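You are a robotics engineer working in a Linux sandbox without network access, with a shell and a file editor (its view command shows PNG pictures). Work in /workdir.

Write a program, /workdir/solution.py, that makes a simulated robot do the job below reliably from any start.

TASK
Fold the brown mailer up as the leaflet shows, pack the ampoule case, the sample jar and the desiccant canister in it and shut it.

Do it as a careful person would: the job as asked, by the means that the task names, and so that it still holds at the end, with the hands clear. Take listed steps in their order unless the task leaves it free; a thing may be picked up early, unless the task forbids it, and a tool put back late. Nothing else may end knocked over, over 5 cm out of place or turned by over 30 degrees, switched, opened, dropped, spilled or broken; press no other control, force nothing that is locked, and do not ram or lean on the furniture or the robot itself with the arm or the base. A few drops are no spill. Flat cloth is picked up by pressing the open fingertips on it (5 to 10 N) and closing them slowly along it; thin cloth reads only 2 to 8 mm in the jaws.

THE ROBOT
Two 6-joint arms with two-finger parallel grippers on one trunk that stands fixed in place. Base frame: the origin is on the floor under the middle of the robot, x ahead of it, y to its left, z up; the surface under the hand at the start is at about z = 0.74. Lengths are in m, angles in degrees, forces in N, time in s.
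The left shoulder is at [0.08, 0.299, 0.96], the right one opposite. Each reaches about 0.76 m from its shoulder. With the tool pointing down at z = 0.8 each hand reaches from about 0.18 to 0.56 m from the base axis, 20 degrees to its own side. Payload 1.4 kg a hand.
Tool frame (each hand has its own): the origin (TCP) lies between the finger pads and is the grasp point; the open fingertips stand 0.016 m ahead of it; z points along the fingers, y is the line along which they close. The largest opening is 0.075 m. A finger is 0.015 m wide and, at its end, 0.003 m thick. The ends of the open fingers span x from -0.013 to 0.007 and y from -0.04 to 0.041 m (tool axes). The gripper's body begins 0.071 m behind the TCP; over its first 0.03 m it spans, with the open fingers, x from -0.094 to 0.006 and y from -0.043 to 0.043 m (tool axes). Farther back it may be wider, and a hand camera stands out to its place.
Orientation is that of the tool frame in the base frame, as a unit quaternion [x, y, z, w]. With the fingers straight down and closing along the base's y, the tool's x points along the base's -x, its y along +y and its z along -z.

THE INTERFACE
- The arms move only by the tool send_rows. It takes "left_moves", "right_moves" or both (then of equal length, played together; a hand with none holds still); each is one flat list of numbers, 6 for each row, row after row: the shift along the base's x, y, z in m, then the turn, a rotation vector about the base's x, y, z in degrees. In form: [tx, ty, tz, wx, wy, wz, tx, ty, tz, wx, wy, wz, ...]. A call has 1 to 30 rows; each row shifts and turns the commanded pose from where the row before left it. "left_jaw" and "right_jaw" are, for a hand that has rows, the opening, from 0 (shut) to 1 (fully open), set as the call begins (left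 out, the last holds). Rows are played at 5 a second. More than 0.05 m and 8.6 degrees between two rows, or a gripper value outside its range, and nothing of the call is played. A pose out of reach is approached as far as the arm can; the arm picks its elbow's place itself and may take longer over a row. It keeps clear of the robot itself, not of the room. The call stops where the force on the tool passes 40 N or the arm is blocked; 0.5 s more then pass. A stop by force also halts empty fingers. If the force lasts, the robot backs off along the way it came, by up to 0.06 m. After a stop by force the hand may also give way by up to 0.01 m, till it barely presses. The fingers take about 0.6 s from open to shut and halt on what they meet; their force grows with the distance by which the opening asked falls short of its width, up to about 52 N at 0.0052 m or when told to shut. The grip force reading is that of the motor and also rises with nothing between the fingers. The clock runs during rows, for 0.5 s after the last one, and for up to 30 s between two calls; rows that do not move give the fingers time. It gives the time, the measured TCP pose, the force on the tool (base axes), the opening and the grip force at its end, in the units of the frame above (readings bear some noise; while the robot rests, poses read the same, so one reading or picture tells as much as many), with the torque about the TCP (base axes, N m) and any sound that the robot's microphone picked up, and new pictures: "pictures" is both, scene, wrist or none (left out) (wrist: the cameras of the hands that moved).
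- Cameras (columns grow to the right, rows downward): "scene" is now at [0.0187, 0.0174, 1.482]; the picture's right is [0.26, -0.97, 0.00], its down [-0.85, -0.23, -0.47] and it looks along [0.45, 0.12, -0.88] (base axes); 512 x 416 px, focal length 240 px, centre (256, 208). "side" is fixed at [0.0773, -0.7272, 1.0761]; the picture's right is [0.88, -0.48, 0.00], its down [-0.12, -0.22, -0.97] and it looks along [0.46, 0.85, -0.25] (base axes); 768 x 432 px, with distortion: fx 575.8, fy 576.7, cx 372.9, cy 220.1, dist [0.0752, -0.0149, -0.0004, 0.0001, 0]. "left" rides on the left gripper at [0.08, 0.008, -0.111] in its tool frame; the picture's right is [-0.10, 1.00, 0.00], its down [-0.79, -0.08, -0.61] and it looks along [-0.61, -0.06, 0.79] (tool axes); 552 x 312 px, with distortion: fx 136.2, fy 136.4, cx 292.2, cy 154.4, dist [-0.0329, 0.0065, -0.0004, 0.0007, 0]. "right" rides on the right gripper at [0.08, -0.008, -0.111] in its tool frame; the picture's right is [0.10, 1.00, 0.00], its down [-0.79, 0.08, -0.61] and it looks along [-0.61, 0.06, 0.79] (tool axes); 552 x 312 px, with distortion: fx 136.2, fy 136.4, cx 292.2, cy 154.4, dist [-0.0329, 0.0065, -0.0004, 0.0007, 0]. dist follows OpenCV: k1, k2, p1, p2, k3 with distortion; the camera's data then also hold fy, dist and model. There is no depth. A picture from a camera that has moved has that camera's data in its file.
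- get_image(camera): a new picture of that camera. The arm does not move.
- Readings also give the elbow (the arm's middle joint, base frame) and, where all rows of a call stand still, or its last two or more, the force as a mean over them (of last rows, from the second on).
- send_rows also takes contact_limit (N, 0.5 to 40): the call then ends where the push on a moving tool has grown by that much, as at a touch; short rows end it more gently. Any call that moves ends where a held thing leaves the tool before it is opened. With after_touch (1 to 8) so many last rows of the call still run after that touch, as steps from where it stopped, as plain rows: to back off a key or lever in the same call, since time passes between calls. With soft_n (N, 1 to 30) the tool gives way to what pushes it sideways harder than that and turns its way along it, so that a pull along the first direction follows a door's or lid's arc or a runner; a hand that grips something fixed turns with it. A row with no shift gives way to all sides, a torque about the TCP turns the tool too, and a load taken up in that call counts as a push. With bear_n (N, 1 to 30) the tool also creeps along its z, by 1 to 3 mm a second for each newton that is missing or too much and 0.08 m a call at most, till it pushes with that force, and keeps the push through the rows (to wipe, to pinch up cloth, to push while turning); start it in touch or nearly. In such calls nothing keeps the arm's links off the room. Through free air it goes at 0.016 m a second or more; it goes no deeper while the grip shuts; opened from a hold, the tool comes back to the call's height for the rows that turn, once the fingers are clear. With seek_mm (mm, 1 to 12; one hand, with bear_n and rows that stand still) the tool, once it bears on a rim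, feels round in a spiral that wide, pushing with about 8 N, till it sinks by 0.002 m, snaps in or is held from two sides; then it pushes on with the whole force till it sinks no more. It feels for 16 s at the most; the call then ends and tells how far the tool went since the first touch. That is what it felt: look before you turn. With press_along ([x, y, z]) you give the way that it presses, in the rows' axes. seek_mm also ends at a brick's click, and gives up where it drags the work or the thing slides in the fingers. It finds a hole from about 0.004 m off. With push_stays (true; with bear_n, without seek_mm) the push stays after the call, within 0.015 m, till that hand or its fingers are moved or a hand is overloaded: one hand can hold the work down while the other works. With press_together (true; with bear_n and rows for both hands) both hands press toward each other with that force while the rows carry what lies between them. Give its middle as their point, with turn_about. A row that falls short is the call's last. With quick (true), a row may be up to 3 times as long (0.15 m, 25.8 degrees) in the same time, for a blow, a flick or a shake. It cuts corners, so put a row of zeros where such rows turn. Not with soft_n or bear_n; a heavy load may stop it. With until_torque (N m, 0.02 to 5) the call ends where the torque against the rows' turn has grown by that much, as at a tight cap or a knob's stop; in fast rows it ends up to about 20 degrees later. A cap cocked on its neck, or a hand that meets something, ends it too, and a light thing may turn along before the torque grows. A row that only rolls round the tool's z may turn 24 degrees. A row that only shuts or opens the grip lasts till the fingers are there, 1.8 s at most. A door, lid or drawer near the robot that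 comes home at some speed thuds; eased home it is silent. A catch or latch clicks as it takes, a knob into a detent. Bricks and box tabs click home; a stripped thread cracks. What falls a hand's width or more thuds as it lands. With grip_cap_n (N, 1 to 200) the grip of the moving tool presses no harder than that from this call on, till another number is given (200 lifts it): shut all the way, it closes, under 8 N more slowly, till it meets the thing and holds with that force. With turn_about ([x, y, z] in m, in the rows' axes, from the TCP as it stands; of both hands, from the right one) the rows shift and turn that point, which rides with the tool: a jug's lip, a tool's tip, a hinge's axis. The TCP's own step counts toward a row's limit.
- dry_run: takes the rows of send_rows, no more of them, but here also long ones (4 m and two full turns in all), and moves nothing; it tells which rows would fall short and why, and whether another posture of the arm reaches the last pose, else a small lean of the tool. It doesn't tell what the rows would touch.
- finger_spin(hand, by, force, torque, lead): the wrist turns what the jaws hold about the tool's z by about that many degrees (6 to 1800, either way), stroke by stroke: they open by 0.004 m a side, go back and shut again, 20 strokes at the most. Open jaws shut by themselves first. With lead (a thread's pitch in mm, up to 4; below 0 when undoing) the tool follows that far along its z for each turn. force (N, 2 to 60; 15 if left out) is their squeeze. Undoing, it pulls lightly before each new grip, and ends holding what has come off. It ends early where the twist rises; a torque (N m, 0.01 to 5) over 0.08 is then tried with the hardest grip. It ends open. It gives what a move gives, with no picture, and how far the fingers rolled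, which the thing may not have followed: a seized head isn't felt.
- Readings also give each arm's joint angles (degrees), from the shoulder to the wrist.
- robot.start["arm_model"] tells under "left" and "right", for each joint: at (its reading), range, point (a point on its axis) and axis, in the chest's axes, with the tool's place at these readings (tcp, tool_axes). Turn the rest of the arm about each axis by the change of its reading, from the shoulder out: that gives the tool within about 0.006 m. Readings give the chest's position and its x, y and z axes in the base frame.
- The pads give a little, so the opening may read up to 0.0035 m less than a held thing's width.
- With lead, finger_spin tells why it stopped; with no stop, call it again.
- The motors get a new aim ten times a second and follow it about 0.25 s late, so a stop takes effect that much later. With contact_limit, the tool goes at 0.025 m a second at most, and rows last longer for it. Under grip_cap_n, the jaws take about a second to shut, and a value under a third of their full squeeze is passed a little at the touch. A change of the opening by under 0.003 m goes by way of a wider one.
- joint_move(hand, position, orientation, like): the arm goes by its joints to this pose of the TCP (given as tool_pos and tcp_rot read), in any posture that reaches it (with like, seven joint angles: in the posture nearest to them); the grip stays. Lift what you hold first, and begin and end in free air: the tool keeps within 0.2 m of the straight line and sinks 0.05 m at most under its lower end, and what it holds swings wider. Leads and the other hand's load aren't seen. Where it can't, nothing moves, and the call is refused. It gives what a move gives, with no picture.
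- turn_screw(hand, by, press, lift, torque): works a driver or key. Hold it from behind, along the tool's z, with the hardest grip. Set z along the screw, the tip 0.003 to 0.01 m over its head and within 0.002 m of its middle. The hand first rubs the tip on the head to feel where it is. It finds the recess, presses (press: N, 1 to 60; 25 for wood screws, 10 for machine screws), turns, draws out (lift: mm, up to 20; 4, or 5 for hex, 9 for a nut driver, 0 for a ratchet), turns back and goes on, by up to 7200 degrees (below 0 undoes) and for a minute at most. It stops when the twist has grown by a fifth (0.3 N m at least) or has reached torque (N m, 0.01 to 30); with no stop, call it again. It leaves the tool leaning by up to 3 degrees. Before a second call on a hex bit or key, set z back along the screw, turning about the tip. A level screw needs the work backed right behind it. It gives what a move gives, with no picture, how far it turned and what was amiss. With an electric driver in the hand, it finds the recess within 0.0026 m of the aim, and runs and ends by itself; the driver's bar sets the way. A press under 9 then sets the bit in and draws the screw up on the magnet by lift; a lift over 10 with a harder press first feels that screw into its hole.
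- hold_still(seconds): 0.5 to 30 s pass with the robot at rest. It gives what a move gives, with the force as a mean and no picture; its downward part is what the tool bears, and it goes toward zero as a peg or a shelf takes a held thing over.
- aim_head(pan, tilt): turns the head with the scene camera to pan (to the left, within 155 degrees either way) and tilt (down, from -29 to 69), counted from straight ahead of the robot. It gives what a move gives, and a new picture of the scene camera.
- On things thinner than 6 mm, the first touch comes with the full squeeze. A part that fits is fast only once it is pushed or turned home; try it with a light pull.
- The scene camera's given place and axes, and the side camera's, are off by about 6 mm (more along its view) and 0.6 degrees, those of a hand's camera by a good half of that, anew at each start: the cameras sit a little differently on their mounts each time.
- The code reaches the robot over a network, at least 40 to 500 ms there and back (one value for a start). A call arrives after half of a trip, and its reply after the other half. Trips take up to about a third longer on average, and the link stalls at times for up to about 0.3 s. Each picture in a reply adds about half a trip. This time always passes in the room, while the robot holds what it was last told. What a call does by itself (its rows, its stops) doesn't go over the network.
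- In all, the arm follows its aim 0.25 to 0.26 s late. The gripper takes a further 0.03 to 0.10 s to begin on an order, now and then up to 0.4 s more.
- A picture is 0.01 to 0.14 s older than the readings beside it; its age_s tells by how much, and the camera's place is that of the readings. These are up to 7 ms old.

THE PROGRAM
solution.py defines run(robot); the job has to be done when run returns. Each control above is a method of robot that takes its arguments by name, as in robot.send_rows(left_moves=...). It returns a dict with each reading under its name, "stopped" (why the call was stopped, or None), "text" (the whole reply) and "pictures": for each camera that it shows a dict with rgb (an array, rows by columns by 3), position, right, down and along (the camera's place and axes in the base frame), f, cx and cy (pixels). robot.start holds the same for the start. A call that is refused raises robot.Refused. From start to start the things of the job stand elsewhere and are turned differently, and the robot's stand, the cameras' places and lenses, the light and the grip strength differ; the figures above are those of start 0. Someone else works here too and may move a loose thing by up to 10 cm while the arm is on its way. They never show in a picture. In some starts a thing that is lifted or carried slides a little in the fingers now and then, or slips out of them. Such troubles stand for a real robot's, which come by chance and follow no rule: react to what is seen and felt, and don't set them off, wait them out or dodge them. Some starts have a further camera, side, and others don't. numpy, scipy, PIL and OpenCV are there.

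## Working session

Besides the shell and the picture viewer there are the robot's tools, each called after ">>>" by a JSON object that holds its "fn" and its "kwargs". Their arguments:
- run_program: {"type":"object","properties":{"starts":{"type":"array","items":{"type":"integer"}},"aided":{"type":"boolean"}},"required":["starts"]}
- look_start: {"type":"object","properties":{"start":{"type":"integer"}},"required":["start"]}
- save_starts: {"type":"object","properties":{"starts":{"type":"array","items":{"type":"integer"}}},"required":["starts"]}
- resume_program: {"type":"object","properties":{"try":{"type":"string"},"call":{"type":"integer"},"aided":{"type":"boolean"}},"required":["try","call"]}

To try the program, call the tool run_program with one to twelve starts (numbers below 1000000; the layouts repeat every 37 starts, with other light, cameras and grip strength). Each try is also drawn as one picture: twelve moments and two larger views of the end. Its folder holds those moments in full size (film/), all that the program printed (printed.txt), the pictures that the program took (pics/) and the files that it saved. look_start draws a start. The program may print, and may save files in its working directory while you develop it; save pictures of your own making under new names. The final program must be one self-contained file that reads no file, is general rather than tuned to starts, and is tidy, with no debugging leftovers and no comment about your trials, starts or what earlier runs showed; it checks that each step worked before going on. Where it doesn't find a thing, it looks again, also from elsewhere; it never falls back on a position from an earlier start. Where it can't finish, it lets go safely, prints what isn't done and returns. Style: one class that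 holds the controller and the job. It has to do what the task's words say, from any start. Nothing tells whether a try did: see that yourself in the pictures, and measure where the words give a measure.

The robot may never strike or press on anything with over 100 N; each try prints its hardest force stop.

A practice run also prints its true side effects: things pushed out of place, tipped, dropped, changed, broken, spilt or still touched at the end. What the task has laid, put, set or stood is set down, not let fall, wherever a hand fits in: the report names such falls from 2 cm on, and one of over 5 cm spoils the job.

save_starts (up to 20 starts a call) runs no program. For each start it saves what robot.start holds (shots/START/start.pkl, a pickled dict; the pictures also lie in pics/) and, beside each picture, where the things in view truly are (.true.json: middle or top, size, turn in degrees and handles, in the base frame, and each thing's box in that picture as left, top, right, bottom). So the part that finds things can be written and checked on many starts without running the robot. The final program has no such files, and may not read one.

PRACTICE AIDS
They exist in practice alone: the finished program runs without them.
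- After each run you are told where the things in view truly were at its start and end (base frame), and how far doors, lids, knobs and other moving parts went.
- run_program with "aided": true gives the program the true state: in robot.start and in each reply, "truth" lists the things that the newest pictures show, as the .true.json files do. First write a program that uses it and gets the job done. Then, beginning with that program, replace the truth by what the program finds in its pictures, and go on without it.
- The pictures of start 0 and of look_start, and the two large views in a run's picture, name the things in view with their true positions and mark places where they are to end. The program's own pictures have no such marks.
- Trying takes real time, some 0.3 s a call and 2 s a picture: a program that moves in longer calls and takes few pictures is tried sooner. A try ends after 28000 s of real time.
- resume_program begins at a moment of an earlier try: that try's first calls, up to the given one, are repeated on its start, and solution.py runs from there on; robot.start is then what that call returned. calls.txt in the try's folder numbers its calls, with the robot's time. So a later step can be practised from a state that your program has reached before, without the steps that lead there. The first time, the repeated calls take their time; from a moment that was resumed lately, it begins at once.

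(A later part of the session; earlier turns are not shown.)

```bash
cd /workdir; cat p6.py
```

```text
    # ------------------------------------------------------------ the front and back walls
    # For these the mailer lies across: the right hand works from the lid's side, the left from the front wall's.

    def lift_end(self):
        """Lift the lid's end by friction on its edge, so far that it stays up and a finger fits under it."""
        hinge, radius, upright = hinge_at((LINE, 115.2, 0), (0, 1, 0)), 155.8, leaning(0)

        def edge(out, up, inward=0, down=0):
            return apply(hinge, (radius + out, up, 0)), upright, (0, -inward, -down)

        for _ in range(5):
            self.go('right', [edge(7, 14), edge(6, 4), edge(6, 0, 0, 1.5), edge(2, 0, 0, 1.5), edge(-1, 0, 2, 2),
                              edge(-1, 0, 9, 2)], 10, jaw=0, braced=True)
            self.go('right', [edge(-1, 1, 9)] + [around(hinge, a, radius - 1, upright, 0, min(a / 14, 1.2), 9)
                                                 for a in (6, 15, 28, 40, 50)], braced=True)
            x, y, _ = self.where('right', hinge)
            angle, reached = atand(y, x), np.hypot(x, y)
            if abs(reached - radius) < 12:
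                down = ((1, reached, 4.5), (0.7, radius - 1, 4.5), (0.4, radius - 1, 3), (0.3, radius + 2, 0))
                self.go('right', [around(hinge, angle * t, r, upright, grip=grip) for t, r, grip in down]
                        + [edge(12, 25)], braced=True)
                return
            self.go('right', [around(hinge, angle, radius + 13, upright), edge(12, 30)], braced=True)
        raise RuntimeError('the fingers slip off the end of the lid')

    def clear_of_plate(self, point, matrix, force=FREE):
        """A waypoint of the leaning right hand, turned as far as its wrist needs to pass the robot's plate."""
        turned = [rot((0, 0, angle)) @ matrix for angle in range(0, 21, 5)]
        return point, next((m for m in turned if self.reaches('right', self.at(point, m)[0])), matrix), force

    def lean_in(self, waypoints, step=35):
        self.go('right', [self.clear_of_plate(*waypoint) for waypoint in waypoints], step)

    def face_lid(self, lean, holding_spot, holding_lean, force):
        """Hold the mailer down at a spot with the left hand, and bring the right one before the lid's end."""
        self.fly({'left': self.at(*on_line(holding_spot, 75, holding_lean))[0],
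                  'right': self.at(*self.clear_of_plate(*on_line(285, 50, lean)))[0]}, 90, jaw=0)
        self.press('left', (LINE, holding_spot, CARD), leaning(holding_lean), force)

    def under_lid(self, *holding):
        """Bring a finger under the lid's end."""
        flat = apply(self.frame('tuck'), (0, 268, 0))[2] < 16
        self.face_lid(0 if flat else 55, *holding)
        if flat:
            self.lift_end()
        self.lean_in([on_line(v, z, 55) for v, z in ((283, 15), (272, 7), (250, 8))], 15)

    def crease_front(self):
        """Break the front crease by swinging all else up about it."""
        self.under_lid(-72, -25, 20)
        hinge = hinge_at((LINE, -54, 1.5), (0, 1, 0))
        up = ((6, 301), (15, 294), (25, 284), (35, 277), (45, 273), (55, 270), (66, 268), (75, 268))
        down = ((55, 272), (40, 280), (26, 292), (16, 305), (10, 340))
        self.lean_in([around(hinge, a, r, leaning(55), 4, 0.7) for a, r in up])
        self.lean_in([around(hinge, a, r, leaning(55), 4) for a, r in down], 45)
        self.release(['left'])
        self.expect({'front': 16, 'lid': 14})
        self.creased.add('front')

    def overfold(self, hand, wall, angle, v, matrix):
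        """Fold a wall in until its ears give way, so that it springs back no farther than upright."""
        self.bend(hand, wall, angle, 130, (LINE, v), matrix)
        spot = (LINE, v + 2 * np.sign(v))
        self.go(hand, [self.behind(wall, 140, spot, matrix, 10)], 15, braced=True)
        for force in (22, 24, 26, 28) if wall == 'front' else (26, 27, 28, 29):
            self.go(hand, [self.behind(wall, 147, spot, matrix, force)], 15, braced=True)
            self.wait(8)
            if self.felt(hand, wall, 147) > 158:
                break
        self.wait(5)
        spot = (LINE, 100 * np.sign(v))
        self.go(hand, [self.behind(wall, a, spot, matrix, max(a - 85, 0) / 12) for a in (130, 110, 90, 72)],
                braced=True)
        self.expect({wall: 92, f'left {wall} ear': -44, f'right {wall} ear': -44})

    def fold_front(self):
        if self.crease('front') < 9 and 'front' not in self.creased:
            return self.crease_front()
        self.creased.discard('front')
        self.fly({'right': self.at(*on_line(50, 70, 45))[0], 'left': self.at(*on_line(-130, 40, -52))[0]}, 90, jaw=0)
        self.press('right', (LINE, 16, CARD), leaning(45), 18)
        self.go('left', [on_line(-122, 14, -52), on_line(-112, 6, -52),
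                         around(hinge_at((LINE, -54, 1.5), (0, -1, 0)), 18, 46, leaning(-52), 4)], 15)
        self.overfold('left', 'front', 15, -103, leaning(-52))
        self.go('left', [on_line(-85, 80, -52)])
        self.release(['right'])

    def fold_back(self):
        """Crease the lid, so that a finger gets under it; lift the back wall by it, then fold that from behind."""
        if self.crease('back') < 28:
            self.under_lid(-22, -3, 15)
            lid, back = (hinge_at((LINE, v, 1.5), (0, 1, 0)) for v in (112, 54))
            self.lean_in([around(lid, a, 140, leaning(55), 4, 1) for a in (10, 25, 45, 65, 85, 100)], 40)
            sliding = ((86, 120), (76, 85), (72, 50), (66, 28), (50, 16))  # the lid's end stays clear of the hand
            self.go('right', [around(lid, a, r, leaning(55), 4) for a, r in sliding], 15)
            self.go('right', [around(back, a, 68, leaning(55), 0, push, 1.5)
                              for a, push in ((8, 0), (20, 3), (36, 3.5), (54, 3.5), (72, 3.5))]
                    + [around(back, a, 72, leaning(55)) for a in (50, 28, 10)], 12, braced=True)
        else:
            self.face_lid(55, -22, -3, 15)
            self.go('right', [on_line(200, 25, 55), on_line(145, 13, 55)])
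        self.go('right', [on_line(112, 12, 55), on_line(100, 16, 55)], 12)
        self.overfold('right', 'back', 25, 106, leaning(55))
        self.lean_in([on_line(v, z, 55) for v, z in ((110, 25), (250, 30), (290, 60))])
        self.release(['left'], 80)
        self.expect({'lid': -46})

    def expect(self, creases):
        for name, angle in creases.items():
            self.assume(name, angle, 4)

    def look(self, *guesses):
        self.stand_by()
        self.inspect(*guesses)

    def raise_walls(self):
        def look_at(wall, flat, others):
            ears = [f'{hand} {wall} ear' for hand in HANDS]
            self.look({wall: (45, 105), **dict.fromkeys(ears, (-60, 5)), **others},
                      {wall: (0, 45), **dict.fromkeys(ears, (-5, 5)), **others, **flat})

        self.until('the front wall', lambda: self.crease('front') > 82, self.fold_front,
                   lambda: look_at('front', {}, {'lid': (-5, 45), 'back': (-5, 20)}), 6)
        self.until('the back wall', lambda: self.crease('back') > 85.5, self.fold_back,
                   lambda: look_at('back', {'lid': (-5, 85)},
                                   {'lid': (-70, 45), 'tuck': (-15, 20), 'front': (70, 100)}),
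                   enough=lambda: self.crease('back') > 80)

    def carry(self, goal):
        """Hold the mailer by its front wall and take it toward a place, as far as one grasp allows."""
        box, end, options = self.box(), on_table(goal), []
        path = [blend(box, end, t) for t in np.linspace(0, 1, 11)]
        for hand in sorted(HANDS, key=lambda h: stretch(h, apply(box, (0, -54, 0)))):
            for u, heading, pitch in [(u, h, p) for p in (0, 25) for u in (35, -35, 62, -62) for h in (0, 180)]:
                grasp = pose(apply(self.frame('front'), (u, -90, 1.5)),
                             rot((90 - self.crease('front'), 0, 0)) @ attitude(heading, pitch))
                good = [self.reaches(hand, frame @ grasp) and self.reaches(hand, frame @ grasp @ pose((0, 0, -50)), 20)
                        for frame in path]
                own_side = SIDE[hand] * box[1, 1] < 0.5
                options.append(((good + [False]).index(False), own_side, -len(options), hand, grasp))
        count, _, _, hand, grasp = max(options)
        if count < 2:
            raise RuntimeError('the front wall is out of reach')
        self.park([OTHER[hand]])
        self.hop(hand, *way(grasp @ pose((0, 0, -45)))[:2], 90, jaw=30)
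        self.go(hand, [way(grasp)], 15)
        self.pinch([hand])
        held = inv(self.tip(hand)) @ box
        self.move({hand: [(frame @ grasp, FREE) for frame in path[1:count]]}, 20)
        self.assume_at(self.tip(hand) @ held)
        self.grip([hand], 30)
        self.release([hand], 45)

    def pinch(self, hands):
        """Shut the jaws on one thickness of card."""
        self.grip(hands, 0)
        if not all(1 < self.gap(hand) < 5 for hand in hands):
            raise RuntimeError('the fingers did not meet the card')

    def is_at(self, goal, shift, turn):
        return norm(self.x[BOX][:2] - goal[:2]) < shift and abs(wrap(self.x[BOX][2] - goal[2])) < turn

    def bring_to(self, goal, shift, turn):
        """Carry the mailer to a place, unless it is that near already."""
        self.until('moving the mailer', lambda: self.is_at(goal, shift, turn), lambda: self.carry(goal), self.look, 4)

    # ------------------------------------------------------------ the ears and the sides
    # From here on the lid points away from the robot, and each hand works on its own side, where u has the sign s.

    def hold_floor(self, hand, v=0, force=15):
        """Hold the floor down for the other hand; moving toward the front wall, the fingers stand it upright."""
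        u, matrix = -42 * SIDE[hand], attitude(90, 22, -15 * SIDE[hand])
        self.hop(hand, (u, 0, 70), matrix, 100, jaw=0)
        self.go(hand, [((u, v / 6, 14), matrix), ((u, v, 13), matrix)], 20)
        self.go(hand, [((u, v, 6), matrix), ((u, v, 6), matrix, (0, 0, -force))], 10)

    def leave_floor(self, hand):
        tip = inv(self.box()) @ self.aim[hand][0]
        middle = pose((tip[0, 3], -4, 20), tip[:3, :3])
        self.go(hand, [way(tip), way(shifted(tip, (0, 0, 8))), way(middle), way(shifted(middle, (0, 0, 75)))])

    def fold_ear(self, hand, wall):
        """Push an ear right round against its wall, so that it springs back to about square."""
        s, name = -SIDE[hand], f'{hand} {wall} ear'
        angle, spot = self.crease(name), (123 * s, 79 if wall == 'back' else -79)
        if wall == 'front':
            matrix = attitude(90 + 20 * s, 25, 6 * s)
            start = self.behind(name, min(angle, 0) - 25, spot, matrix)[0]
            self.hop(hand, start + (0, -10, 60), matrix, 80, jaw=0)
            self.go(hand, [(start, matrix)], 20)
            angle = self.bend(hand, name, min(angle, 0), 20, spot, matrix, 33)
            matrix = attitude(90 + 35 * s, 25, 30 * s)
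        else:
            angle, matrix = 0, attitude(90, 25, 52 * s)
            self.hop(hand, (175 * s, 0, 60), matrix, 60, jaw=0)
            self.go(hand, [((165 * s, 112, 45), matrix)])
            self.go(hand, [((140 * s, 112, 24), matrix), ((116 * s, 112, 18), matrix),
                           ((118 * s, 85, 20), matrix, (0, -1, 0)), self.behind(name, 0, spot, matrix, 1.5)], 20)
        angle = self.bend(hand, name, angle, 165, spot, matrix, 40)
        self.wait(5)
        back = [self.behind(name, a, spot, matrix, max(a - 90, 0) / 35) for a in (130, 105, 80, 65)]
        self.go(hand, back, 15)
        self.go(hand, [(back[-1][0] + (40 * s, 0, 20), matrix)], 25)
        self.expect({name: 0.58 * angle})

    def open_ears(self, hand):
        return [wall for wall in WALLS if self.crease(f'{hand} {wall} ear') < 76]

    def fold_ears(self, hand):
        self.hold_floor(OTHER[hand], -29, 17)
        for wall in self.open_ears(hand):
            self.fold_ear(hand, wall)
        self.leave_floor(OTHER[hand])

    def ear_grasp(self, hand, wall, angle):
        """The grasp that holds an ear square to its wall, and the wall at that angle."""
        s, t, name = -SIDE[hand], 1 if wall == 'back' else -1, f'{hand} {wall} ear'
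        point = apply(self.frame(name, {wall: angle, name: 90}), (s * (118 + 2 * t), 82 * t, 1.5))
        return pose(point, rot((t * (angle - 90), 0, 0)) @ attitude(90, 28 if wall == 'back' else 15))

    def square_ear(self, hand, wall):
        """Take hold of an ear, and by it set its wall upright."""
        grasp = self.ear_grasp(hand, wall, self.crease(wall))
        self.hop(hand, grasp[:3, 3] + (0, 0, 48), grasp[:3, :3], 78, jaw=34)
        self.go(hand, [way(grasp)], 15)
        self.pinch([hand])
        self.go(hand, [way(self.ear_grasp(hand, wall, 93), (0, 0, -2))], 10, rest=3)
        self.go(hand, [way(self.ear_grasp(hand, wall, 90))], 10)
        self.expect({wall: 90, f'{hand} {wall} ear': 90})

    def leave_ear(self, hand):
        self.grip([hand], 24)
        self.release([hand], 50)

    def crease_side(self, hand):
        """Square a side's ears, then break its crease by tipping the mailer over it."""
        s = -SIDE[hand]
        self.hold_floor(OTHER[hand])
        self.square_ear(hand, 'front')
        self.leave_ear(hand)
        self.square_ear(hand, 'back')
        self.leave_floor(OTHER[hand])
        if self.crease(hand + ' outer') < 14:
            self.park([OTHER[hand]])
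            for wall_angle, tilts, rest in ((93, (14, 28, 42, 55), 8), (90, (42, 28, 14, 0), 0)):
                grasp = self.ear_grasp(hand, 'back', wall_angle)
                self.go(hand, [way(about(np.array([93.3 * s, 0, 1.5]), (0, s * a, 0)) @ grasp, (0, 0, -1.5))
                               for a in tilts], 20, rest=rest)
            self.expect({hand + ' outer': 26})
        self.leave_ear(hand)

    def straddle(self, hand, outer, rim, inner, lean, gap=None, reach=40, push=2.8, hug=0):
        """A waypoint with the upper fingertip on the inner wall, and the gap that lays the lower one on the outer."""
        s, angles = -SIDE[hand], {hand + ' outer': outer, hand + ' rim': rim, hand + ' inner': inner}
        inside, outside = self.frame(hand + ' inner', angles), self.frame(hand + ' outer', angles)
        upper, line = apply(inside, (s * (158 + reach), 0, 0)), np.array([-s * cosd(lean), 0, sind(lean)])
        gap = gap or apply(inv(outside), upper)[2] / (line @ outside[:3, 2])
        return (upper - line * gap / 2, attitude(90, 15, s * lean), push * inside[:3, 2] + hug * outside[:3, 2]), gap

    def roll_side(self, hand):
        """Raise a side, and roll its inner wall over the ears."""
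        s, angle = -SIDE[hand], self.crease(hand + ' outer')
        hinge, matrix = hinge_at((93.3 * s, 0, 1.5), (s, 0, 0)), attitude(90, 15, 35 * s)
        if self.crease(hand + ' rim') + self.crease(hand + ' inner') < 40:
            start = around(hinge, np.clip(angle - 12, 5, 28), 112, matrix, 4)
< truncated lines 266-322 >
...force, inward):
        """Touch a rim lightly until the fingers are that far out; then press, a little inward lest the mailer tip."""
        u = -SIDE[hand] * out
        spot = np.array([u, v, 61.5])
        self.hop(hand, spot + (0, 0, 28), matrix, 100, jaw=gap)
        self.press(hand, spot, matrix, 4)
        for _ in range(2):
            miss = u - self.where(hand)[0]
            if abs(miss) > 2.5:
                spot[0] += np.clip(0.7 * miss, -4, 4)
                self.press(hand, spot, matrix, 4)
        if self.where(hand)[2] < 53:
            raise RuntimeError(f'the {hand} hand has missed the rim')
        self.press(hand, spot, matrix, force, SIDE[hand] * inward, ())

    def lock_side(self, hand):
        """Roll a side over, and press on its rim until both tabs are heard to click."""
        if not self.locked and min(map(self.crease, WALLS)) < 84 and 'walls' not in self.creased:
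            self.creased.add('walls')
            return self.crease_side(OTHER[hand])
        self.creased.discard('walls')
        if self.crease(hand + ' outer') < 80 or hand + ' rim' in self.creased:
            self.hold_floor(OTHER[hand])
            self.squeeze_side(hand)
            self.leave_floor(OTHER[hand])
        if self.clicks < 2:
            self.creased.add(hand + ' rim')
            self.press_rim(hand, 90, 0, attitude(90 - 45 * SIDE[hand], 12), gap=0, force=22, inward=1.2)
            self.release([hand])

    def look_at_side(self, hand):
        outer, rim, inner = (f'{hand} {part}' for part in ('outer', 'rim', 'inner'))
        walls = {} if self.locked or self.clicks else dict.fromkeys(WALLS, (60, 91))
        shapes = [{outer: (85, 90), rim: (84, 88), inner: (92, 96), **walls},
                  {outer: (25, 80), rim: (40, 60), inner: (20, 90), **walls},
                  {outer: (15, 60), rim: (0, 30), inner: (0, 10), **walls}]
        self.look(*shapes[:1 if self.clicks >= 2 else 3])
        if self.clicks >= 2:
            self.locked.add(hand)
            self.expect({rim: 85, inner: 95})
        elif self.crease(outer) < 80:
            self.clicks = 0

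    def close_sides(self):
        def look_at_ears(hand):
            self.look({**{f'{hand} {wall} ear': (-60, 100) for wall in WALLS},
                       **dict.fromkeys(WALLS, (55, 93)), 'lid': (-70, -20)})

        for hand in HANDS[::-1]:
            self.until(f'the {hand} ears', lambda: not self.open_ears(hand), lambda: self.fold_ears(hand),
                       lambda: look_at_ears(hand))
        for hand in HANDS[::-1]:
            self.bring_to(self.straight, 20, 8)
            self.until(f'the {hand} side', lambda: self.crease(hand + ' outer') > 14, lambda: self.crease_side(hand),
                       lambda: self.look({hand + ' outer': (0, 40), **dict.fromkeys(WALLS, (55, 91))}))
        for hand in HANDS[::-1]:
            self.bring_to(self.straight, 20, 8)
            self.clicks = 0
            self.until(f'locking the {hand} side', lambda: hand in self.locked, lambda: self.lock_side(hand),
                       lambda: self.look_at_side(hand), 5)

    # ------------------------------------------------------------ the lid

    def wing_grasp(self, hand, angle, out=22):
        s, name = -SIDE[hand], hand + ' wing'
        edgeways = np.array([[0, 0, -s], [-1, 0, 0], [0, s, 0]])
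        return self.frame(name, {name: angle}) @ pose((s * (82 + out), 176.2, 1.5), edgeways)

    def crease_wings(self):
        """Take both wings and turn each in beyond square, while the other hand steadies the lid."""
        inward = self.frame('lid')[:3, 2]
        found = {h: np.clip(self.crease(h + ' wing'), 0, 55) for h in HANDS}

        def beside(hand, out):
            return (self.wing_grasp(hand, found[hand], out)[:3, 3] - 3 * inward,
                    self.wing_grasp(hand, max(found[hand], 24))[:3, :3])

        self.fly({h: self.at(*beside(h, 72))[0] for h in HANDS}, 130, jaw=44)
        self.both(lambda h: [beside(h, 24)], 15)
        self.both(lambda h: [way(self.wing_grasp(h, max(found[h], 24)))], 4, jaw=0)
        for hand in HANDS:
            self.assume(hand + ' wing', found[hand], 25)
        self.pinch(HANDS)
        for right, left in (((24, 110), (24, 50)), ((110, 50), (50, 110)), ((50, 55), (110, 55))):
            turns = dict(left=left, right=right)
            self.both(lambda h: [way(self.wing_grasp(h, a)) for a in np.linspace(*turns[h], 5)[1:]],
                      rest=8 * (max(right[1], left[1]) > 90))
        self.pinch(HANDS)
        self.grip(HANDS, 30, 2)
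        self.both(lambda h: [way(self.wing_grasp(h, 55, 65))])
        self.expect({h + ' wing': 55 for h in HANDS})

    def pinch_wing(self, hand):
        """Squeeze a wing flat against the lid, so that it springs back to about square."""
        s, name, slant = -SIDE[hand], hand + ' wing', self.wing_grasp(hand, 20)[:3, :3]

        def astride(angle, gap, push=0, away=0, radius=30):
            point = apply(self.frame(name, {name: angle}), (s * (82 + radius), 176, 0)) - s * slant[:, 1] * gap / 2
            return point + (s * away, 0, 0), slant @ rot((0, -10, 0)), (-s * push, 0, 0)

        angle = min(self.crease(name), 90)
        self.hold_rim(OTHER[hand])
        self.hop(hand, *astride(angle, 48, away=45)[:2], 100, jaw=48)
        self.go(hand, [astride(angle, 48, away=8)], 12)
        self.assume(name, angle, 20)
        offset = self.follow(hand, [astride(a, 48, push) for a, push in ((angle + 12, 2), (100, 3.2), (122, 3.5))])
        for angle, gap, push in ((140, 36, 4), (155, 24, 3)):
            self.follow(hand, [astride(angle, gap, push)], offset, jaw=gap)
        self.grip([hand], 0, 15, grip_cap_n=15)
        squeezed = 4.5 < self.gap(hand) < 20
        self.go(hand, [astride(110, 75, radius=62)], 8, jaw=75, grip_cap_n=200, rest=2)
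        self.go(hand, [astride(110, 75, away=75, radius=62)], 20)
        self.release([OTHER[hand]])
        if squeezed:
            self.expect({name: 98})
            self.creased.add(name)

    def likely(self, name):
        """The range of angles that a wing may have by what has been done to it."""
        spread = 2 + 2 * np.sqrt(self.cov[INDEX[name], INDEX[name]])
        return np.clip(self.crease(name) + np.array((-spread, spread)), 0, 104)

    def fold_wings(self):
        def look():
            self.look({**{h + ' wing': self.likely(h + ' wing') for h in HANDS}, 'lid': (-70, -15)})
            self.bring_to(self.roomy, 24, 8)

        def fold(hand):
            name = hand + ' wing'
            self.until(f'the {name}', lambda: name in self.creased and self.crease(name) > 82,
                       lambda: self.pinch_wing(hand), look, 4)

        self.bring_to(self.roomy, 20, 8)
        self.until('creasing the wings', lambda: min(self.crease(h + ' wing') for h in HANDS) > 35,
                   self.crease_wings, look)
        for hand in HANDS:
            fold(hand)
        self.clear_sides(look)
        for hand in HANDS:
            fold(hand)

    def hold_rim(self, hand):
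        """Hold the mailer down by the side of that hand, unless the hand does so already."""
        if not self.aim[hand][1].any():
            self.press_rim(hand, 92.5, -10, attitude(90, 10, -24 * SIDE[hand]), gap=5, force=26, inward=3)

    def lower_lid(self):
        """Push the lid shut once, its tuck still straight, so that it stays leaning over the mailer."""
        def behind(angle, push=0):
            lean = np.interp(angle, (-10, 70), (75, 35))
            return self.behind('tuck', angle, (58, 238), attitude(90, 20, lean), push, 'lid')

        self.hold_rim('left')
        angle = self.crease('lid')
        point, matrix, _ = behind(angle - 8)
        self.hop('right', point + (45, 0, 0), matrix, 130, jaw=0)
        self.go('right', [(point, matrix)], 20)
        self.go('right', [behind(a, np.interp(a, (angle, 60), (0.5, 1.7))) for a in np.linspace(angle, 60, 7)],
                18, braced=True)
        if norm(self.where('right') - behind(60)[0]) > 50:
            raise RuntimeError('the lid does not go down')
        self.go('right', [behind(74, 1.8), behind(88, 2)], 18, braced=True, rest=10)
        self.go('right', [behind(70, 0.5), behind(50), behind(30), (behind(30)[0] + (50, 0, 10), behind(30)[1])], 20)
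        self.expect({'lid': 50})

    def fold_tuck(self):
        """Take the tuck and fold it down, raising the lid as it goes."""
        def grasp(back, lid, tuck, out=28):
            return way(self.frame('tuck', {'back': back, 'lid': lid, 'tuck': tuck})
                       @ pose((28, 216.8 + out, 1.5), rot((0, 0, -38)) @ np.array([[1, 0, 0], [0, 0, -1], [0, 1, 0]])))

        self.hold_rim('left')
        start = self.crease('back'), self.crease('lid'), min(self.crease('tuck'), 78 - self.crease('lid'))
        folded, eased = (90, -20, 104), (90, 14, 60)
        self.hop('right', *grasp(*start, 75)[:2], 170, jaw=50 + (self.crease('tuck') - start[2]).clip(0, 25))
        self.go('right', [grasp(*start)], 15)
        self.pinch(['right'])
        self.go('right', [grasp(*angles) for angles in np.linspace(start, folded, 8)[1:]], 15, braced=True)
        self.creased.add('tuck')
        self.wait(12)
        self.go('right', [grasp(*angles) for angles in np.linspace(folded, eased, 5)[1:]], 15, braced=True)
        self.pinch(['right'])
        self.grip(['right'], 50, 2)
        self.go('right', [grasp(*eased, 75)])
        self.expect({'back': 83, 'lid': 13, 'tuck': 58})

    def tuck_in(self):
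        """Push the tuck against the wings, lead its end in behind the front wall and press the lid shut."""
        def on_tuck(lid, tuck, lean, gap, torques=(0, 0), off=0):
            flap, cover = (self.frame(name, {'lid': lid, 'tuck': tuck}) for name in ('tuck', 'lid'))
            point, roll = apply(flap, (8, 254.8, -off)), rot((lean, 0, 0))
            levers = np.cross((1, 0, 0), point - apply(cover, [(8, 112.2, 1.5), (8, 216.8, 1.5)]))
            return point + roll[:, 1] * gap / 2, roll @ attitude(180, 32), np.linalg.pinv(levers) @ torques

        def on_lid(lid, lean, gap, push):
            cover, roll = self.frame('lid', {'lid': lid}), rot((lean, 0, 0))
            return apply(cover, (8, 181.8, 0)) - roll[:, 1] * gap / 2, roll @ attitude(180, 32), push * cover[:3, 2]

        def check_grip():
            if self.gap('right') > 54 or self.now['right_finger_force'] < 1:
                raise RuntimeError('the fingers do not hold the tuck against the wings')

        self.hop('right', *on_tuck(13, 58, 42, 58, off=18)[:2], 190, jaw=58)
        self.go('right', [on_tuck(13, 58, 42, 58), on_tuck(32, 60, 42, 58, (50, 30))], 8)
        folding = ((47, 63, 40, 90), (50, 80, 33, 150), (51, 98, 24, 190), (51, 112, 14, 220))
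        gain = np.array((0, 0.6, 0.6))                        # along the crease the finger sticks, and is left to
        offset = self.follow('right', [on_tuck(lid, tuck, lean, 58, (100, torque))
                                       for lid, tuck, lean, torque in folding], gain=gain)
        self.follow('right', [on_tuck(52, 113, 13, 46, (100, 220))], offset, jaw=46)
        self.grip(['right'], 31, 7, grip_cap_n=8)            # no narrower, or the tuck is forced between the wings
        check_grip()
        gap = self.gap('right')
        self.follow('right', [on_tuck(lid, 115, lid - 40, gap, (120, 120)) for lid in (60, 68, 75)], offset, gain)
        check_grip()
        gap += 6
        self.go('right', [on_lid(73, 28, gap, 3)], 8, jaw=gap, grip_cap_n=200, braced=True)
        self.go('right', [on_lid(76, 16, gap, 3.5), on_lid(81, 6, gap, 4)], 8, braced=True)
        self.go('right', [on_lid(87, -3, gap, 5), on_lid(87, -3, gap, 9)], 6, braced=True)
        self.leave_lid()

    def press_lid(self):
        """Press home a lid whose tuck is behind the front wall."""
        def on_lid(lid, push):
            cover = self.frame('lid', {'lid': lid})
            return apply(cover, (8, 190, -4)), attitude(180, 32), push * cover[:3, 2]

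        self.hold_rim('left')
        self.hop('right', *on_lid(self.crease('lid') - 15, 0)[:2], 140, jaw=0)
        self.go('right', [on_lid(self.crease('lid'), 0), on_lid(87, 5), on_lid(87, 10)], 6, braced=True)
        self.leave_lid()

    def leave_lid(self):
        self.wait(12)
        self.release(['right'], 70)
        self.release(['left'])
        self.expect({'back': 86, 'lid': 95, 'tuck': 82})

    def look_at_lid(self, *guesses):
        """Look at the mailer, with the left hand going on holding it if it does."""
        self.stand_by([hand for hand in HANDS if not self.aim[hand][1].any()], 190)
        self.inspect(*guesses)

    def shut_lid(self):
        def tucked():
            return self.crease('lid') > 68 and self.crease('tuck') > 70

        def step():
            if not self.is_at(self.straight, 60, 25):
                raise RuntimeError('the mailer has been pushed out of its place')
            if tucked():
                self.press_lid()
            elif self.crease('lid') + self.crease('tuck') < 28:
                self.lower_lid()
            else:
                self.fold_tuck()
                self.tuck_in()

        def check():
            if 'tuck' in self.creased:
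                self.look_at_lid({'lid': (5, 75), 'tuck': (35, 70)}, {'lid': (70, 97), 'tuck': (80, 100)})
            else:
                self.look_at_lid({'lid': (-70, 90), 'tuck': (-10, 20)})

        self.bring_to(self.straight, 24, 8)
        self.until('shutting the lid', lambda: tucked() and self.crease('lid') + self.crease('back') > 174,
                   step, check, 8)

    # ------------------------------------------------------------ the job

    def stages(self):
        return [('finding the things', self.survey),
                ('clearing the bench', self.clear_bench),
                ('laying out the blank', self.lay_out),
                ('raising the front and back walls', self.raise_walls),
                ('turning the mailer', lambda: self.bring_to(self.straight, 12, 4)),
                ('folding in the ears and locking the sides', self.close_sides),
                ('packing the things', self.pack),
                ('folding the wings', self.fold_wings),
                ('shutting the lid', self.shut_lid)]

    def work(self):
        stages = self.stages()
        try:
            while stages:
                stages[0][1]()
                stages.pop(0)
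            print('The mailer is folded, packed and shut.')
        except (RuntimeError, self.robot.Refused) as trouble:
            print(f'Gave up: {trouble}. Not done: {", ".join(name for name, _ in stages)}.')
        try:
            if stages:
                self.let_go()
            self.park(HANDS)
        except (RuntimeError, self.robot.Refused) as trouble:
            print(f'The hands could not be taken clear: {trouble}.')


def run(robot):
    Packer(robot).work()
```

```bash
cd /workdir; sed -n 260,330p p6.py; cat p4.py
```

```text
    def roll_side(self, hand):
        """Raise a side, and roll its inner wall over the ears."""
        s, angle = -SIDE[hand], self.crease(hand + ' outer')
        hinge, matrix = hinge_at((93.3 * s, 0, 1.5), (s, 0, 0)), attitude(90, 15, 35 * s)
        if self.crease(hand + ' rim') + self.crease(hand + ' inner') < 40:
            start = around(hinge, np.clip(angle - 12, 5, 28), 112, matrix, 4)
            self.hop(hand, start[0] + (24 * s, 0, 25), matrix, 85, jaw=0)
            rising = ((min(angle, 40), 108), (45, 104), (65, 101), (80, 98), (88, 96))
            self.go(hand, [(start[0] + (24 * s, 0, 0), matrix), start]
                    + [around(hinge, a, r, matrix, 4, 1.3) for a, r in rising], 25, braced=True)
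            for gap in (19, 38, 56):
                self.go(hand, [self.straddle(hand, 88, 4, 2, 38, gap + 6 * (gap < 50), 32, 1.5)[0]],
                        15, jaw=gap, braced=True)
            stages = ((20, 42, 36, 0), (35, 42, 39, 0), (50, 42, 42, 0), (66, 34, 43, 1), (82, 24, 44, 2))
            self.go(hand, [self.straddle(hand, 90, rim, 12, lean, 56.5, reach, hug=hug)[0]
                           for rim, lean, reach, hug in stages], 15, braced=True)
        else:
            matrix, half = attitude(90, 15, 42 * s), 37.5 * np.array([-s * cosd(42), 0, sind(42)])
            lower = [around(hinge, a, r, matrix, push=push) for a, r, push in
                     ((angle - 14, 80, 0), (angle - 6, 60, 0), ((angle + 90) / 2, 46, 2), (90, 34, 3))]
            self.hop(hand, lower[0][0] + half + (10 * s, 0, 25), matrix, 110, jaw=75)
            self.go(hand, [(point + half, matrix, force) for point, _, force in lower], 15, braced=True)
            self.go(hand, [self.straddle(hand, 90, 82, 12, 24, 56, 44, hug=2)[0]], 10, jaw=56, braced=True)
        for inner, lean in ((28, 15), (48, 8)):
            waypoint, gap = self.straddle(hand, 90, 96, inner, lean, reach=47, push=3, hug=2)
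            self.go(hand, [waypoint], 10, jaw=gap, braced=True)
            self.wait(5)

    def squeeze_side(self, hand):
        """Squeeze the double wall and draw it down, so that its tabs find their slots."""
        s, height = -SIDE[hand], 11

        def astride(gap, z, outward=0, down=0):
            return (s * (94.8 - gap / 2), 0, z), attitude(90, 12), (s * outward, 0, -down)

        if self.crease(hand + ' outer') < 80:
            self.roll_side(hand)
        else:
            self.hop(hand, *astride(18, 85)[:2], 100, jaw=36)
            self.go(hand, [astride(18, 50), astride(22, 30)], 12)
        self.go(hand, [astride(36, 14, -2, 2), astride(26, height, 0, 1)], 8, jaw=36, braced=True)
        for _ in range(2):
            miss = 11 - self.where(hand)[2]
            if abs(miss) > 2.5:
                height += miss
                self.go(hand, [astride(26, height, 0, 1)], 8, braced=True)
        for force in (26, 36):
            self.grip([hand], 0, 7, grip_cap_n=force)
            if self.gap(hand) < 10.5:
                break
        thickness = self.gap(hand) + PAD_GIVE * self.now[hand + '_finger_force']
        for bite in (1.3, 0.7):                               # so lightly that the fingers slide down
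            if self.clicks < 2:
                self.grip([hand], thickness - bite, 4, grip_cap_n=200)
                start = astride(10, min(self.where(hand)[2], 10))
                self.go(hand, [start, astride(10, 4, 3, 10), astride(10, 4, 3, 21)], 8, rest=4)
                self.go(hand, [astride(10, self.where(hand)[2], 0, 2)], 8)
        self.grip([hand], 30, grip_cap_n=200)
        self.release([hand], 70)
        self.expect({hand + ' outer': 90, hand + ' rim': 86, hand + ' inner': 94})
        self.expect({f'{hand} {wall} ear': 90 for wall in WALLS})

    def press_rim(self, hand, out, v, matrix, gap, force, inward):
        """Touch a rim lightly until the fingers are that far out; then press, a little inward lest the mailer tip."""
        u = -SIDE[hand] * out
        spot = np.array([u, v, 61.5])
        self.hop(hand, spot + (0, 0, 28), matrix, 100, jaw=gap)
        self.press(hand, spot, matrix, 4)
        for _ in range(2):
            miss = u - self.where(hand)[0]
            if abs(miss) > 2.5:
    # ------------------------------------------------------------ moving

    def restart(self, hand):
        """Take the hand's present place as the one it was sent to."""
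        self.sent[hand] = self.read(hand)
        self.angles[hand], self.slack[hand] = inverse(hand, self.sent[hand])[0], np.zeros(6)
        self.aim[hand] = (self.tip(hand), FREE)

    def at(self, point, matrix, force=FREE):
        """A waypoint given in the mailer's frame: fingertips there, pushing with that force."""
        box = self.box()
        return box @ pose(point, matrix), box[:3, :3] @ force

    def command(self, hand, tip, force):
        """The pose to send so that the soft, sticky joints bring the fingertips there and push with that force."""
        angles = self.motor_angles(hand, tip)[0]
        levers = self.levers(hand, angles)
        give = (1 + FLEX) * levers @ force / STIFFNESS
        angles = angles + give / max(norm(np.radians(give) @ levers) / MOST_GIVE, 1)
        self.slack[hand] = np.clip(self.slack[hand] + 3 * (angles - self.angles[hand]), -FRICTION, FRICTION)
        self.angles[hand] = angles
        return forward(hand, np.clip(angles + self.slack[hand], LOWEST + 1, HIGHEST - 1))[0]

    def route(self, hand, waypoints, step):
        """The waypoints with enough others between them for one row each."""
        path, (a, pull) = [], self.aim[hand]
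        for b, push in waypoints:
            shares = norm(b[:3, 3] - a[:3, 3]) / step, norm(rotvec(b @ inv(a))) / 6.5, norm(push - pull) / 5
            count = int(max(shares) + 0.99)
            path += [(blend(a, b, t), pull + t * (push - pull)) for t in np.linspace(0, 1, max(count, 1) + 1)[1:]]
            a, pull = b, push
        return path

    def plan_rows(self, routes, rest, braced):
        """The rows for these routes, each with the number of its waypoint; a braced hand pushes against the other."""
        rows, last = [], dict(self.sent)
        for i in range(max(map(len, routes.values())) + rest):
            goals = {}
            for hand, route in routes.items():
                self.aim[hand] = route[min(i, len(route) - 1)]
                goals[hand] = self.command(hand, *self.aim[hand])
                if braced:
                    tip, press = self.aim[OTHER[hand]]
                    goals[OTHER[hand]] = self.command(OTHER[hand], tip, press - self.aim[hand][1] * (0.5, 0.5, 0))
            steps = {h: np.r_[(goal - last[h])[:3, 3] / 1000, rotvec(goal @ inv(last[h]))] for h, goal in goals.items()}
            parts = 1 + int(max(max(norm(s[:3]) / 0.049, norm(s[3:]) / 8.5) for s in steps.values()))
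            rows += parts * [(i, {h: s / parts for h, s in steps.items()})]
            last.update(goals)
        return rows

    def send(self, rows, jaws, **options):
        """Play some rows; gives why they were cut short, or None."""
        self.jaw.update(jaws)
        options.update({h + '_moves': [float(v) for row in rows for v in row[h]] for h in rows[0]})
        options.update({h + '_jaw': float(np.clip(gap / 75, 0, 1)) for h, gap in jaws.items()})
        self.now = self.robot.send_rows(**options)
        self.clicks += (self.now.get('heard') or '').count('click')
        reason = self.now['stopped'] or self.keep_track(rows)
        for hand in HANDS:
            if self.now['stopped'] or self.has_eased(hand):
                reason = reason or f'after row {len(rows)} the {hand} hand no longer pushes'
                self.adrift.add(hand)
                self.restart(hand)
        return reason

    def has_eased(self, hand):
        """Whether the motors show far less than a hand is told to push with."""
        return self.aim[hand][1].any() and norm(self.effort(hand)) > max(12, 3 * norm(self.now[hand + '_force']))

    def keep_track(self, rows):
        """Add up the rows that were played; one that is out of reach is played in part, and ends the call."""
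        found = re.findall(SHORTFALL, self.now['text'])
        count = min((int(row) for _, row, _, _ in found), default=len(rows))
        lacks = {hand: 400 * float(shift) + float(turn) for hand, _, shift, turn in found}
        for hand in rows[0]:
            steps = np.array([row[hand] for row in rows[:count]])
            if lacks.get(hand):
                self.adrift.add(hand)
                steps[-1] *= 1 - lacks[hand] / max(400 * norm(steps[-1, :3]) + norm(steps[-1, 3:]), lacks[hand])
            for step in steps:
                sent = self.sent[hand]
                self.sent[hand] = pose(sent[:3, 3] + 1000 * step[:3], rot(step[3:]) @ sent[:3, :3])
        if count < len(rows) or max(lacks.values(), default=0) > 6:
            return f'row {count} is out of reach'

    def holding_down(self, busy):
        """The waypoint at which a hand that is not busy goes on pushing."""
        return {hand: [aim] for hand, aim in self.aim.items() if hand not in busy and aim[1].any()}

    def move(self, paths, step=35, jaws=(), rest=0, braced=False, pictures='none', again=2, **options):
        """Take one or both hands through their waypoints; a stop that leaves the work undisturbed is got over."""
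        routes = {hand: self.route(hand, waypoints, step) for hand, waypoints in paths.items()}
        rows = self.plan_rows(routes, rest, braced)
        holding = self.holding_down(paths)
        for first in range(0, len(rows), 30):
            reason = self.send([row for _, row in rows[first:first + 30]], dict(jaws),
                               pictures=pictures if first + 30 >= len(rows) else 'none', **options)
            if not reason:
                continue
            row = re.search(r'row (\d+)', reason)
            done = rows[min(first + int(row[1]) - 1, len(rows) - 1)][0] if row else 0
            remainder = {h: route[min(done, len(route) - 1):] for h, route in routes.items()}
            if 'out of reach' in reason:
                self.aim.update({h: (self.tip(h), aims[0][1]) for h, aims in remainder.items()})
                remainder = {h: aims[1:] or aims for h, aims in remainder.items()}
            behind = max(norm((aims[0][0] - self.tip(h))[:3, 3]) for h, aims in {**remainder, **holding}.items())
            blocked = 'blocked' in reason and not any(f'({h} hand' in reason for h in holding)
            if blocked or behind > 15 + step or not (again and row):
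                raise RuntimeError(reason)
            if holding:
                self.move(holding, again=0)
            return self.move(remainder, step, jaws, rest, braced, pictures, again - 1, **options)

    def go(self, hand, waypoints, step=35, jaw=None, **options):
        """Take one hand through waypoints that are given in the mailer's frame."""
        self.move({hand: [self.at(*w) for w in waypoints]}, step, {} if jaw is None else {hand: jaw}, **options)

    def both(self, waypoints, step=20, jaw=None, **options):
        """Take both hands through waypoints; these come from a function of the hand."""
        self.move({h: [self.at(*w) for w in waypoints(h)] for h in HANDS}, step,
                  {} if jaw is None else dict.fromkeys(HANDS, jaw), **options)

    def follow(self, hand, waypoints, offset=FREE, gain=0.6, **options):
        """Push from waypoint to waypoint, each shifted by a share of what the tips lacked; gives the last shift."""
        for point, matrix, force in waypoints:
            self.go(hand, [(point + offset, matrix, force)], 8, braced=True, **options)
            lack = point - self.where(hand)
            if norm(lack) > 22:
                raise RuntimeError(f'the {hand} hand has strayed from its way')
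            offset = np.clip(offset + gain * lack, -15, 15)
        return offset

    def grip(self, hands, gap, rows=3, again=3, **options):
        """Work the jaws with the arms at rest; after a stop, a hand that held down does so again."""
        holding = self.holding_down(hands)
        reason = self.send([dict.fromkeys(hands, np.zeros(6))] * rows, dict.fromkeys(hands, gap), **options)
        if reason and not again:
            raise RuntimeError(reason)
        if reason:
            if holding:
                self.move(holding, again=0)
            self.grip(hands, gap, rows, again - 1, **options)

    def wait(self, seconds):
        self.now = self.robot.hold_still(seconds=seconds)

    def reaches(self, hand, tip, spare=12):
        """Whether the arm can take that pose and keep clear of its own plate."""
        angles, reach = self.motor_angles(hand, tip)
        if reach < spare or (angles < LOWEST + 5).any() or (angles > HIGHEST - 5).any():
            return False
        spheres = arm_spheres(hand, angles, 40)[:-6]
        return (norm((abs(spheres[:, :3] - PLATE_MIDDLE) - PLATE_HALF).clip(0), axis=1) - spheres[:, 3]).min() > 12

    def crossing(self, hand, start, end):
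        """Poses from one to another, the wrist turning as its joints can."""
        a, b = self.motor_angles(hand, start)[0], self.motor_angles(hand, end)[0]
        count = int(max(abs(b - a).max() / 25, norm((end - start)[:3, 3]) / 40)) + 2
        return [start] + [pose(blend(start, end, t)[:3, 3], self.tool(hand, a + t * (b - a), self.x)[:3, :3])
                          for t in np.linspace(0, 1, count)[1:-1]] + [end]

    def flight(self, hand, tip, lowest):
        """Waypoints up, over and down, as high as it takes to keep clear of the card."""
        here, card = self.aim[hand][0], self.card()
        for height in TABLE + np.arange(lowest, 240, 25):
            path = self.crossing(hand, *(shifted(f, (0, 0, max(height - f[2, 3], 0))) for f in (here, tip)))
            room = [apart(self.spheres(hand, frame, self.jaw[hand]), card) if len(card) else np.inf for frame in path]
            if min(room) >= min(15, room[0] - 3, room[-1] - 3):
                break
        rises, sinks = int(height > here[2, 3] + 1), int(height > tip[2, 3] + 1)
        return [(frame, FREE) for frame in path[:1] * 2 * rises + path[1:-1] + path[-1:] * 2 * sinks + [tip]]

    def fly(self, tips, height, jaw=None, **options):
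        """Take hands to poses in the base frame, crossing at that height at least."""
        self.move({h: self.flight(h, tip, height) for h, tip in tips.items()}, 42,
                  {} if jaw is None else dict.fromkeys(tips, jaw), **options)

    def hop(self, hand, point, matrix, height, jaw=None, **options):
        self.fly({hand: self.at(point, matrix)[0]}, height, jaw, **options)

    def press(self, hand, spot, matrix, force, along=0, heights=(25, 7, 0)):
        """Come down on a spot with the fingertips, and keep pushing: down, and along the mailer."""
        point = np.add(spot, (0, 0, (3 + self.jaw[hand] / 2) * abs(matrix[2, 1]) + 7 * abs(matrix[2, 0])))
        self.go(hand, [(point + (0, 0, z), matrix) for z in heights] + [(point, matrix, (along, 0, -force))], 25,
                jaw=self.jaw[hand])
        if norm(self.where(hand) - point) > 25:
            raise RuntimeError(f'the {hand} hand slipped off what it should press')

    def release(self, hands, distance=30):
        """Stop pushing, and draw back: upright hands straight up, leaning ones along their fingers."""
        paths = {}
        for hand in hands:
            tip = self.aim[hand][0]
            back = np.array([0, 0, 1]) if tip[2, 2] < -0.8 else -tip[:3, 2]
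            paths[hand] = [(tip, FREE), (shifted(tip, distance * back), FREE)]
        self.move(paths)

    def let_go(self):
        """After a setback: take the load off, open what grips and draw back; the hand that holds down goes last."""
        for hand in sorted(HANDS, key=lambda h: -self.aim[h][1][2]):
            self.move({hand: [(self.tip(hand), FREE)]})
            gripping = self.gap(hand) > self.jaw[hand] + 1 or 1 < self.gap(hand) < 15
            self.grip([hand], self.gap(hand) + 16 * gripping, grip_cap_n=200)
            if self.tip(hand)[2, 3] < TABLE + 190:
                self.release([hand], 45)

    def settle(self, hands):
        """In free air, make sure of the commands of hands that were stopped or fell short."""
        for hand in self.adrift.intersection(hands):
            self.restart(hand)
            self.now = self.robot.joint_move(hand=hand, position=self.now[hand + '_tool_pos'],
                                             orientation=self.now[hand + '_tcp_rot'],
                                             like=self.now[hand + '_joint angles'])
            self.adrift.remove(hand)

    def park(self, hands, **options):
        """Take hands out of the way, and out of the head camera's view."""
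        self.fly({h: pose((330, 292 * SIDE[h], TABLE + 320), attitude(0, 28)) for h in hands}, 190, **options)
        self.settle(hands)

    def stand_by(self, hands=HANDS, height=130):
        """Take hands beside the mailer, where their cameras see it."""
        box = self.box()
        x, y = np.clip(box[:2, 3], (350, -40), (450, 130))
        self.fly({h: pose((x, y + SIDE[h] * (170 + 120 * max(SIDE[h] * box[1, 1], 0)), TABLE + height),
                          attitude(-60 * SIDE[h], 10)) for h in hands}, 110, pictures='both')
        self.settle(hands)

    @staticmethod
    def attempt(what, *steps):
        """Whether these steps go through without a setback."""
        try:
            for step in steps:
                step()
        except RuntimeError as setback:
            print(f'Setback with {what}: {setback}')
            return False
        return True

    def until(self, what, done, step, check, tries=3, enough=None):
        """Repeat a step until a check shows that it has worked; after the last try, less may be enough."""
        for _ in range(tries):
            if done():
                return
            remedies = self.let_go, lambda: self.park(['left']), lambda: self.park(['right'])
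            if not any(self.attempt(what, first, check) for first in (step, *remedies)):
                raise RuntimeError(f'lost track of {what}')
        if not (enough or done)():
            raise RuntimeError(f'could not manage {what}')

    # ------------------------------------------------------------ feeling and bending panels

    def frame(self, name, changes=()):
        """A panel's frame in the mailer's, with some creases at other angles than now."""
        changes = dict(changes)
        return panel_frames(np.eye(4), [changes.get(n, self.crease(n)) for n in INDEX])[NAMES.index(name)]

    @staticmethod
    def standoff(name, spot, matrix):
        """How far behind a spot of a panel the tips of shut fingers are when the fingers touch it."""
        outline = SHUT @ matrix.T
        over = panel_at(outline + (*spot[:2], 0)) == NAMES.index(name)
        over[:4] = True
        return outline[over, 2].max()

    def behind(self, name, angle, spot, matrix, push=0, crease=None):
        """A waypoint with the shut fingers at a spot of a panel's outside, its crease or another at that angle."""
        frame = self.frame(name, {crease or name: angle})
        return apply(frame, (*spot, -self.standoff(name, spot, frame[:3, :3].T @ matrix))), matrix, push * frame[:3, 2]

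    def felt(self, hand, name, angle):
        """The angle, near the given one, at which a panel lies against the fingers."""
        for _ in range(4):
            tip = inv(self.box() @ self.frame(name, {name: angle})) @ self.tip(hand)
            angle += atand(tip[2, 3] + self.standoff(name, tip[:2, 3], tip[:3, :3]), radius_of(name, tip[:2, 3]))
        return angle

    def bend(self, hand, name, angle, goal, spot, matrix, stride=25):
        """Push a panel round its crease in strides, each with the force that the last one showed to be needed."""
        needed, extra = SPRING * LENGTH[name] / radius_of(name, spot), 0
        for _ in range(int((goal - angle) / stride) + 5):
            aim = min(angle + stride, goal + 2)
            self.go(hand, [self.behind(name, a, spot, matrix, needed + extra) for a in np.linspace(angle, aim, 4)[1:]],
                    15, braced=True)
            angle = self.felt(hand, name, aim)
            extra = np.clip(self.effort(hand) @ self.frame(name, {name: angle})[:3, 2] - needed, -1.5, 12)
            if angle > goal - 3:
                break
        return angle
```

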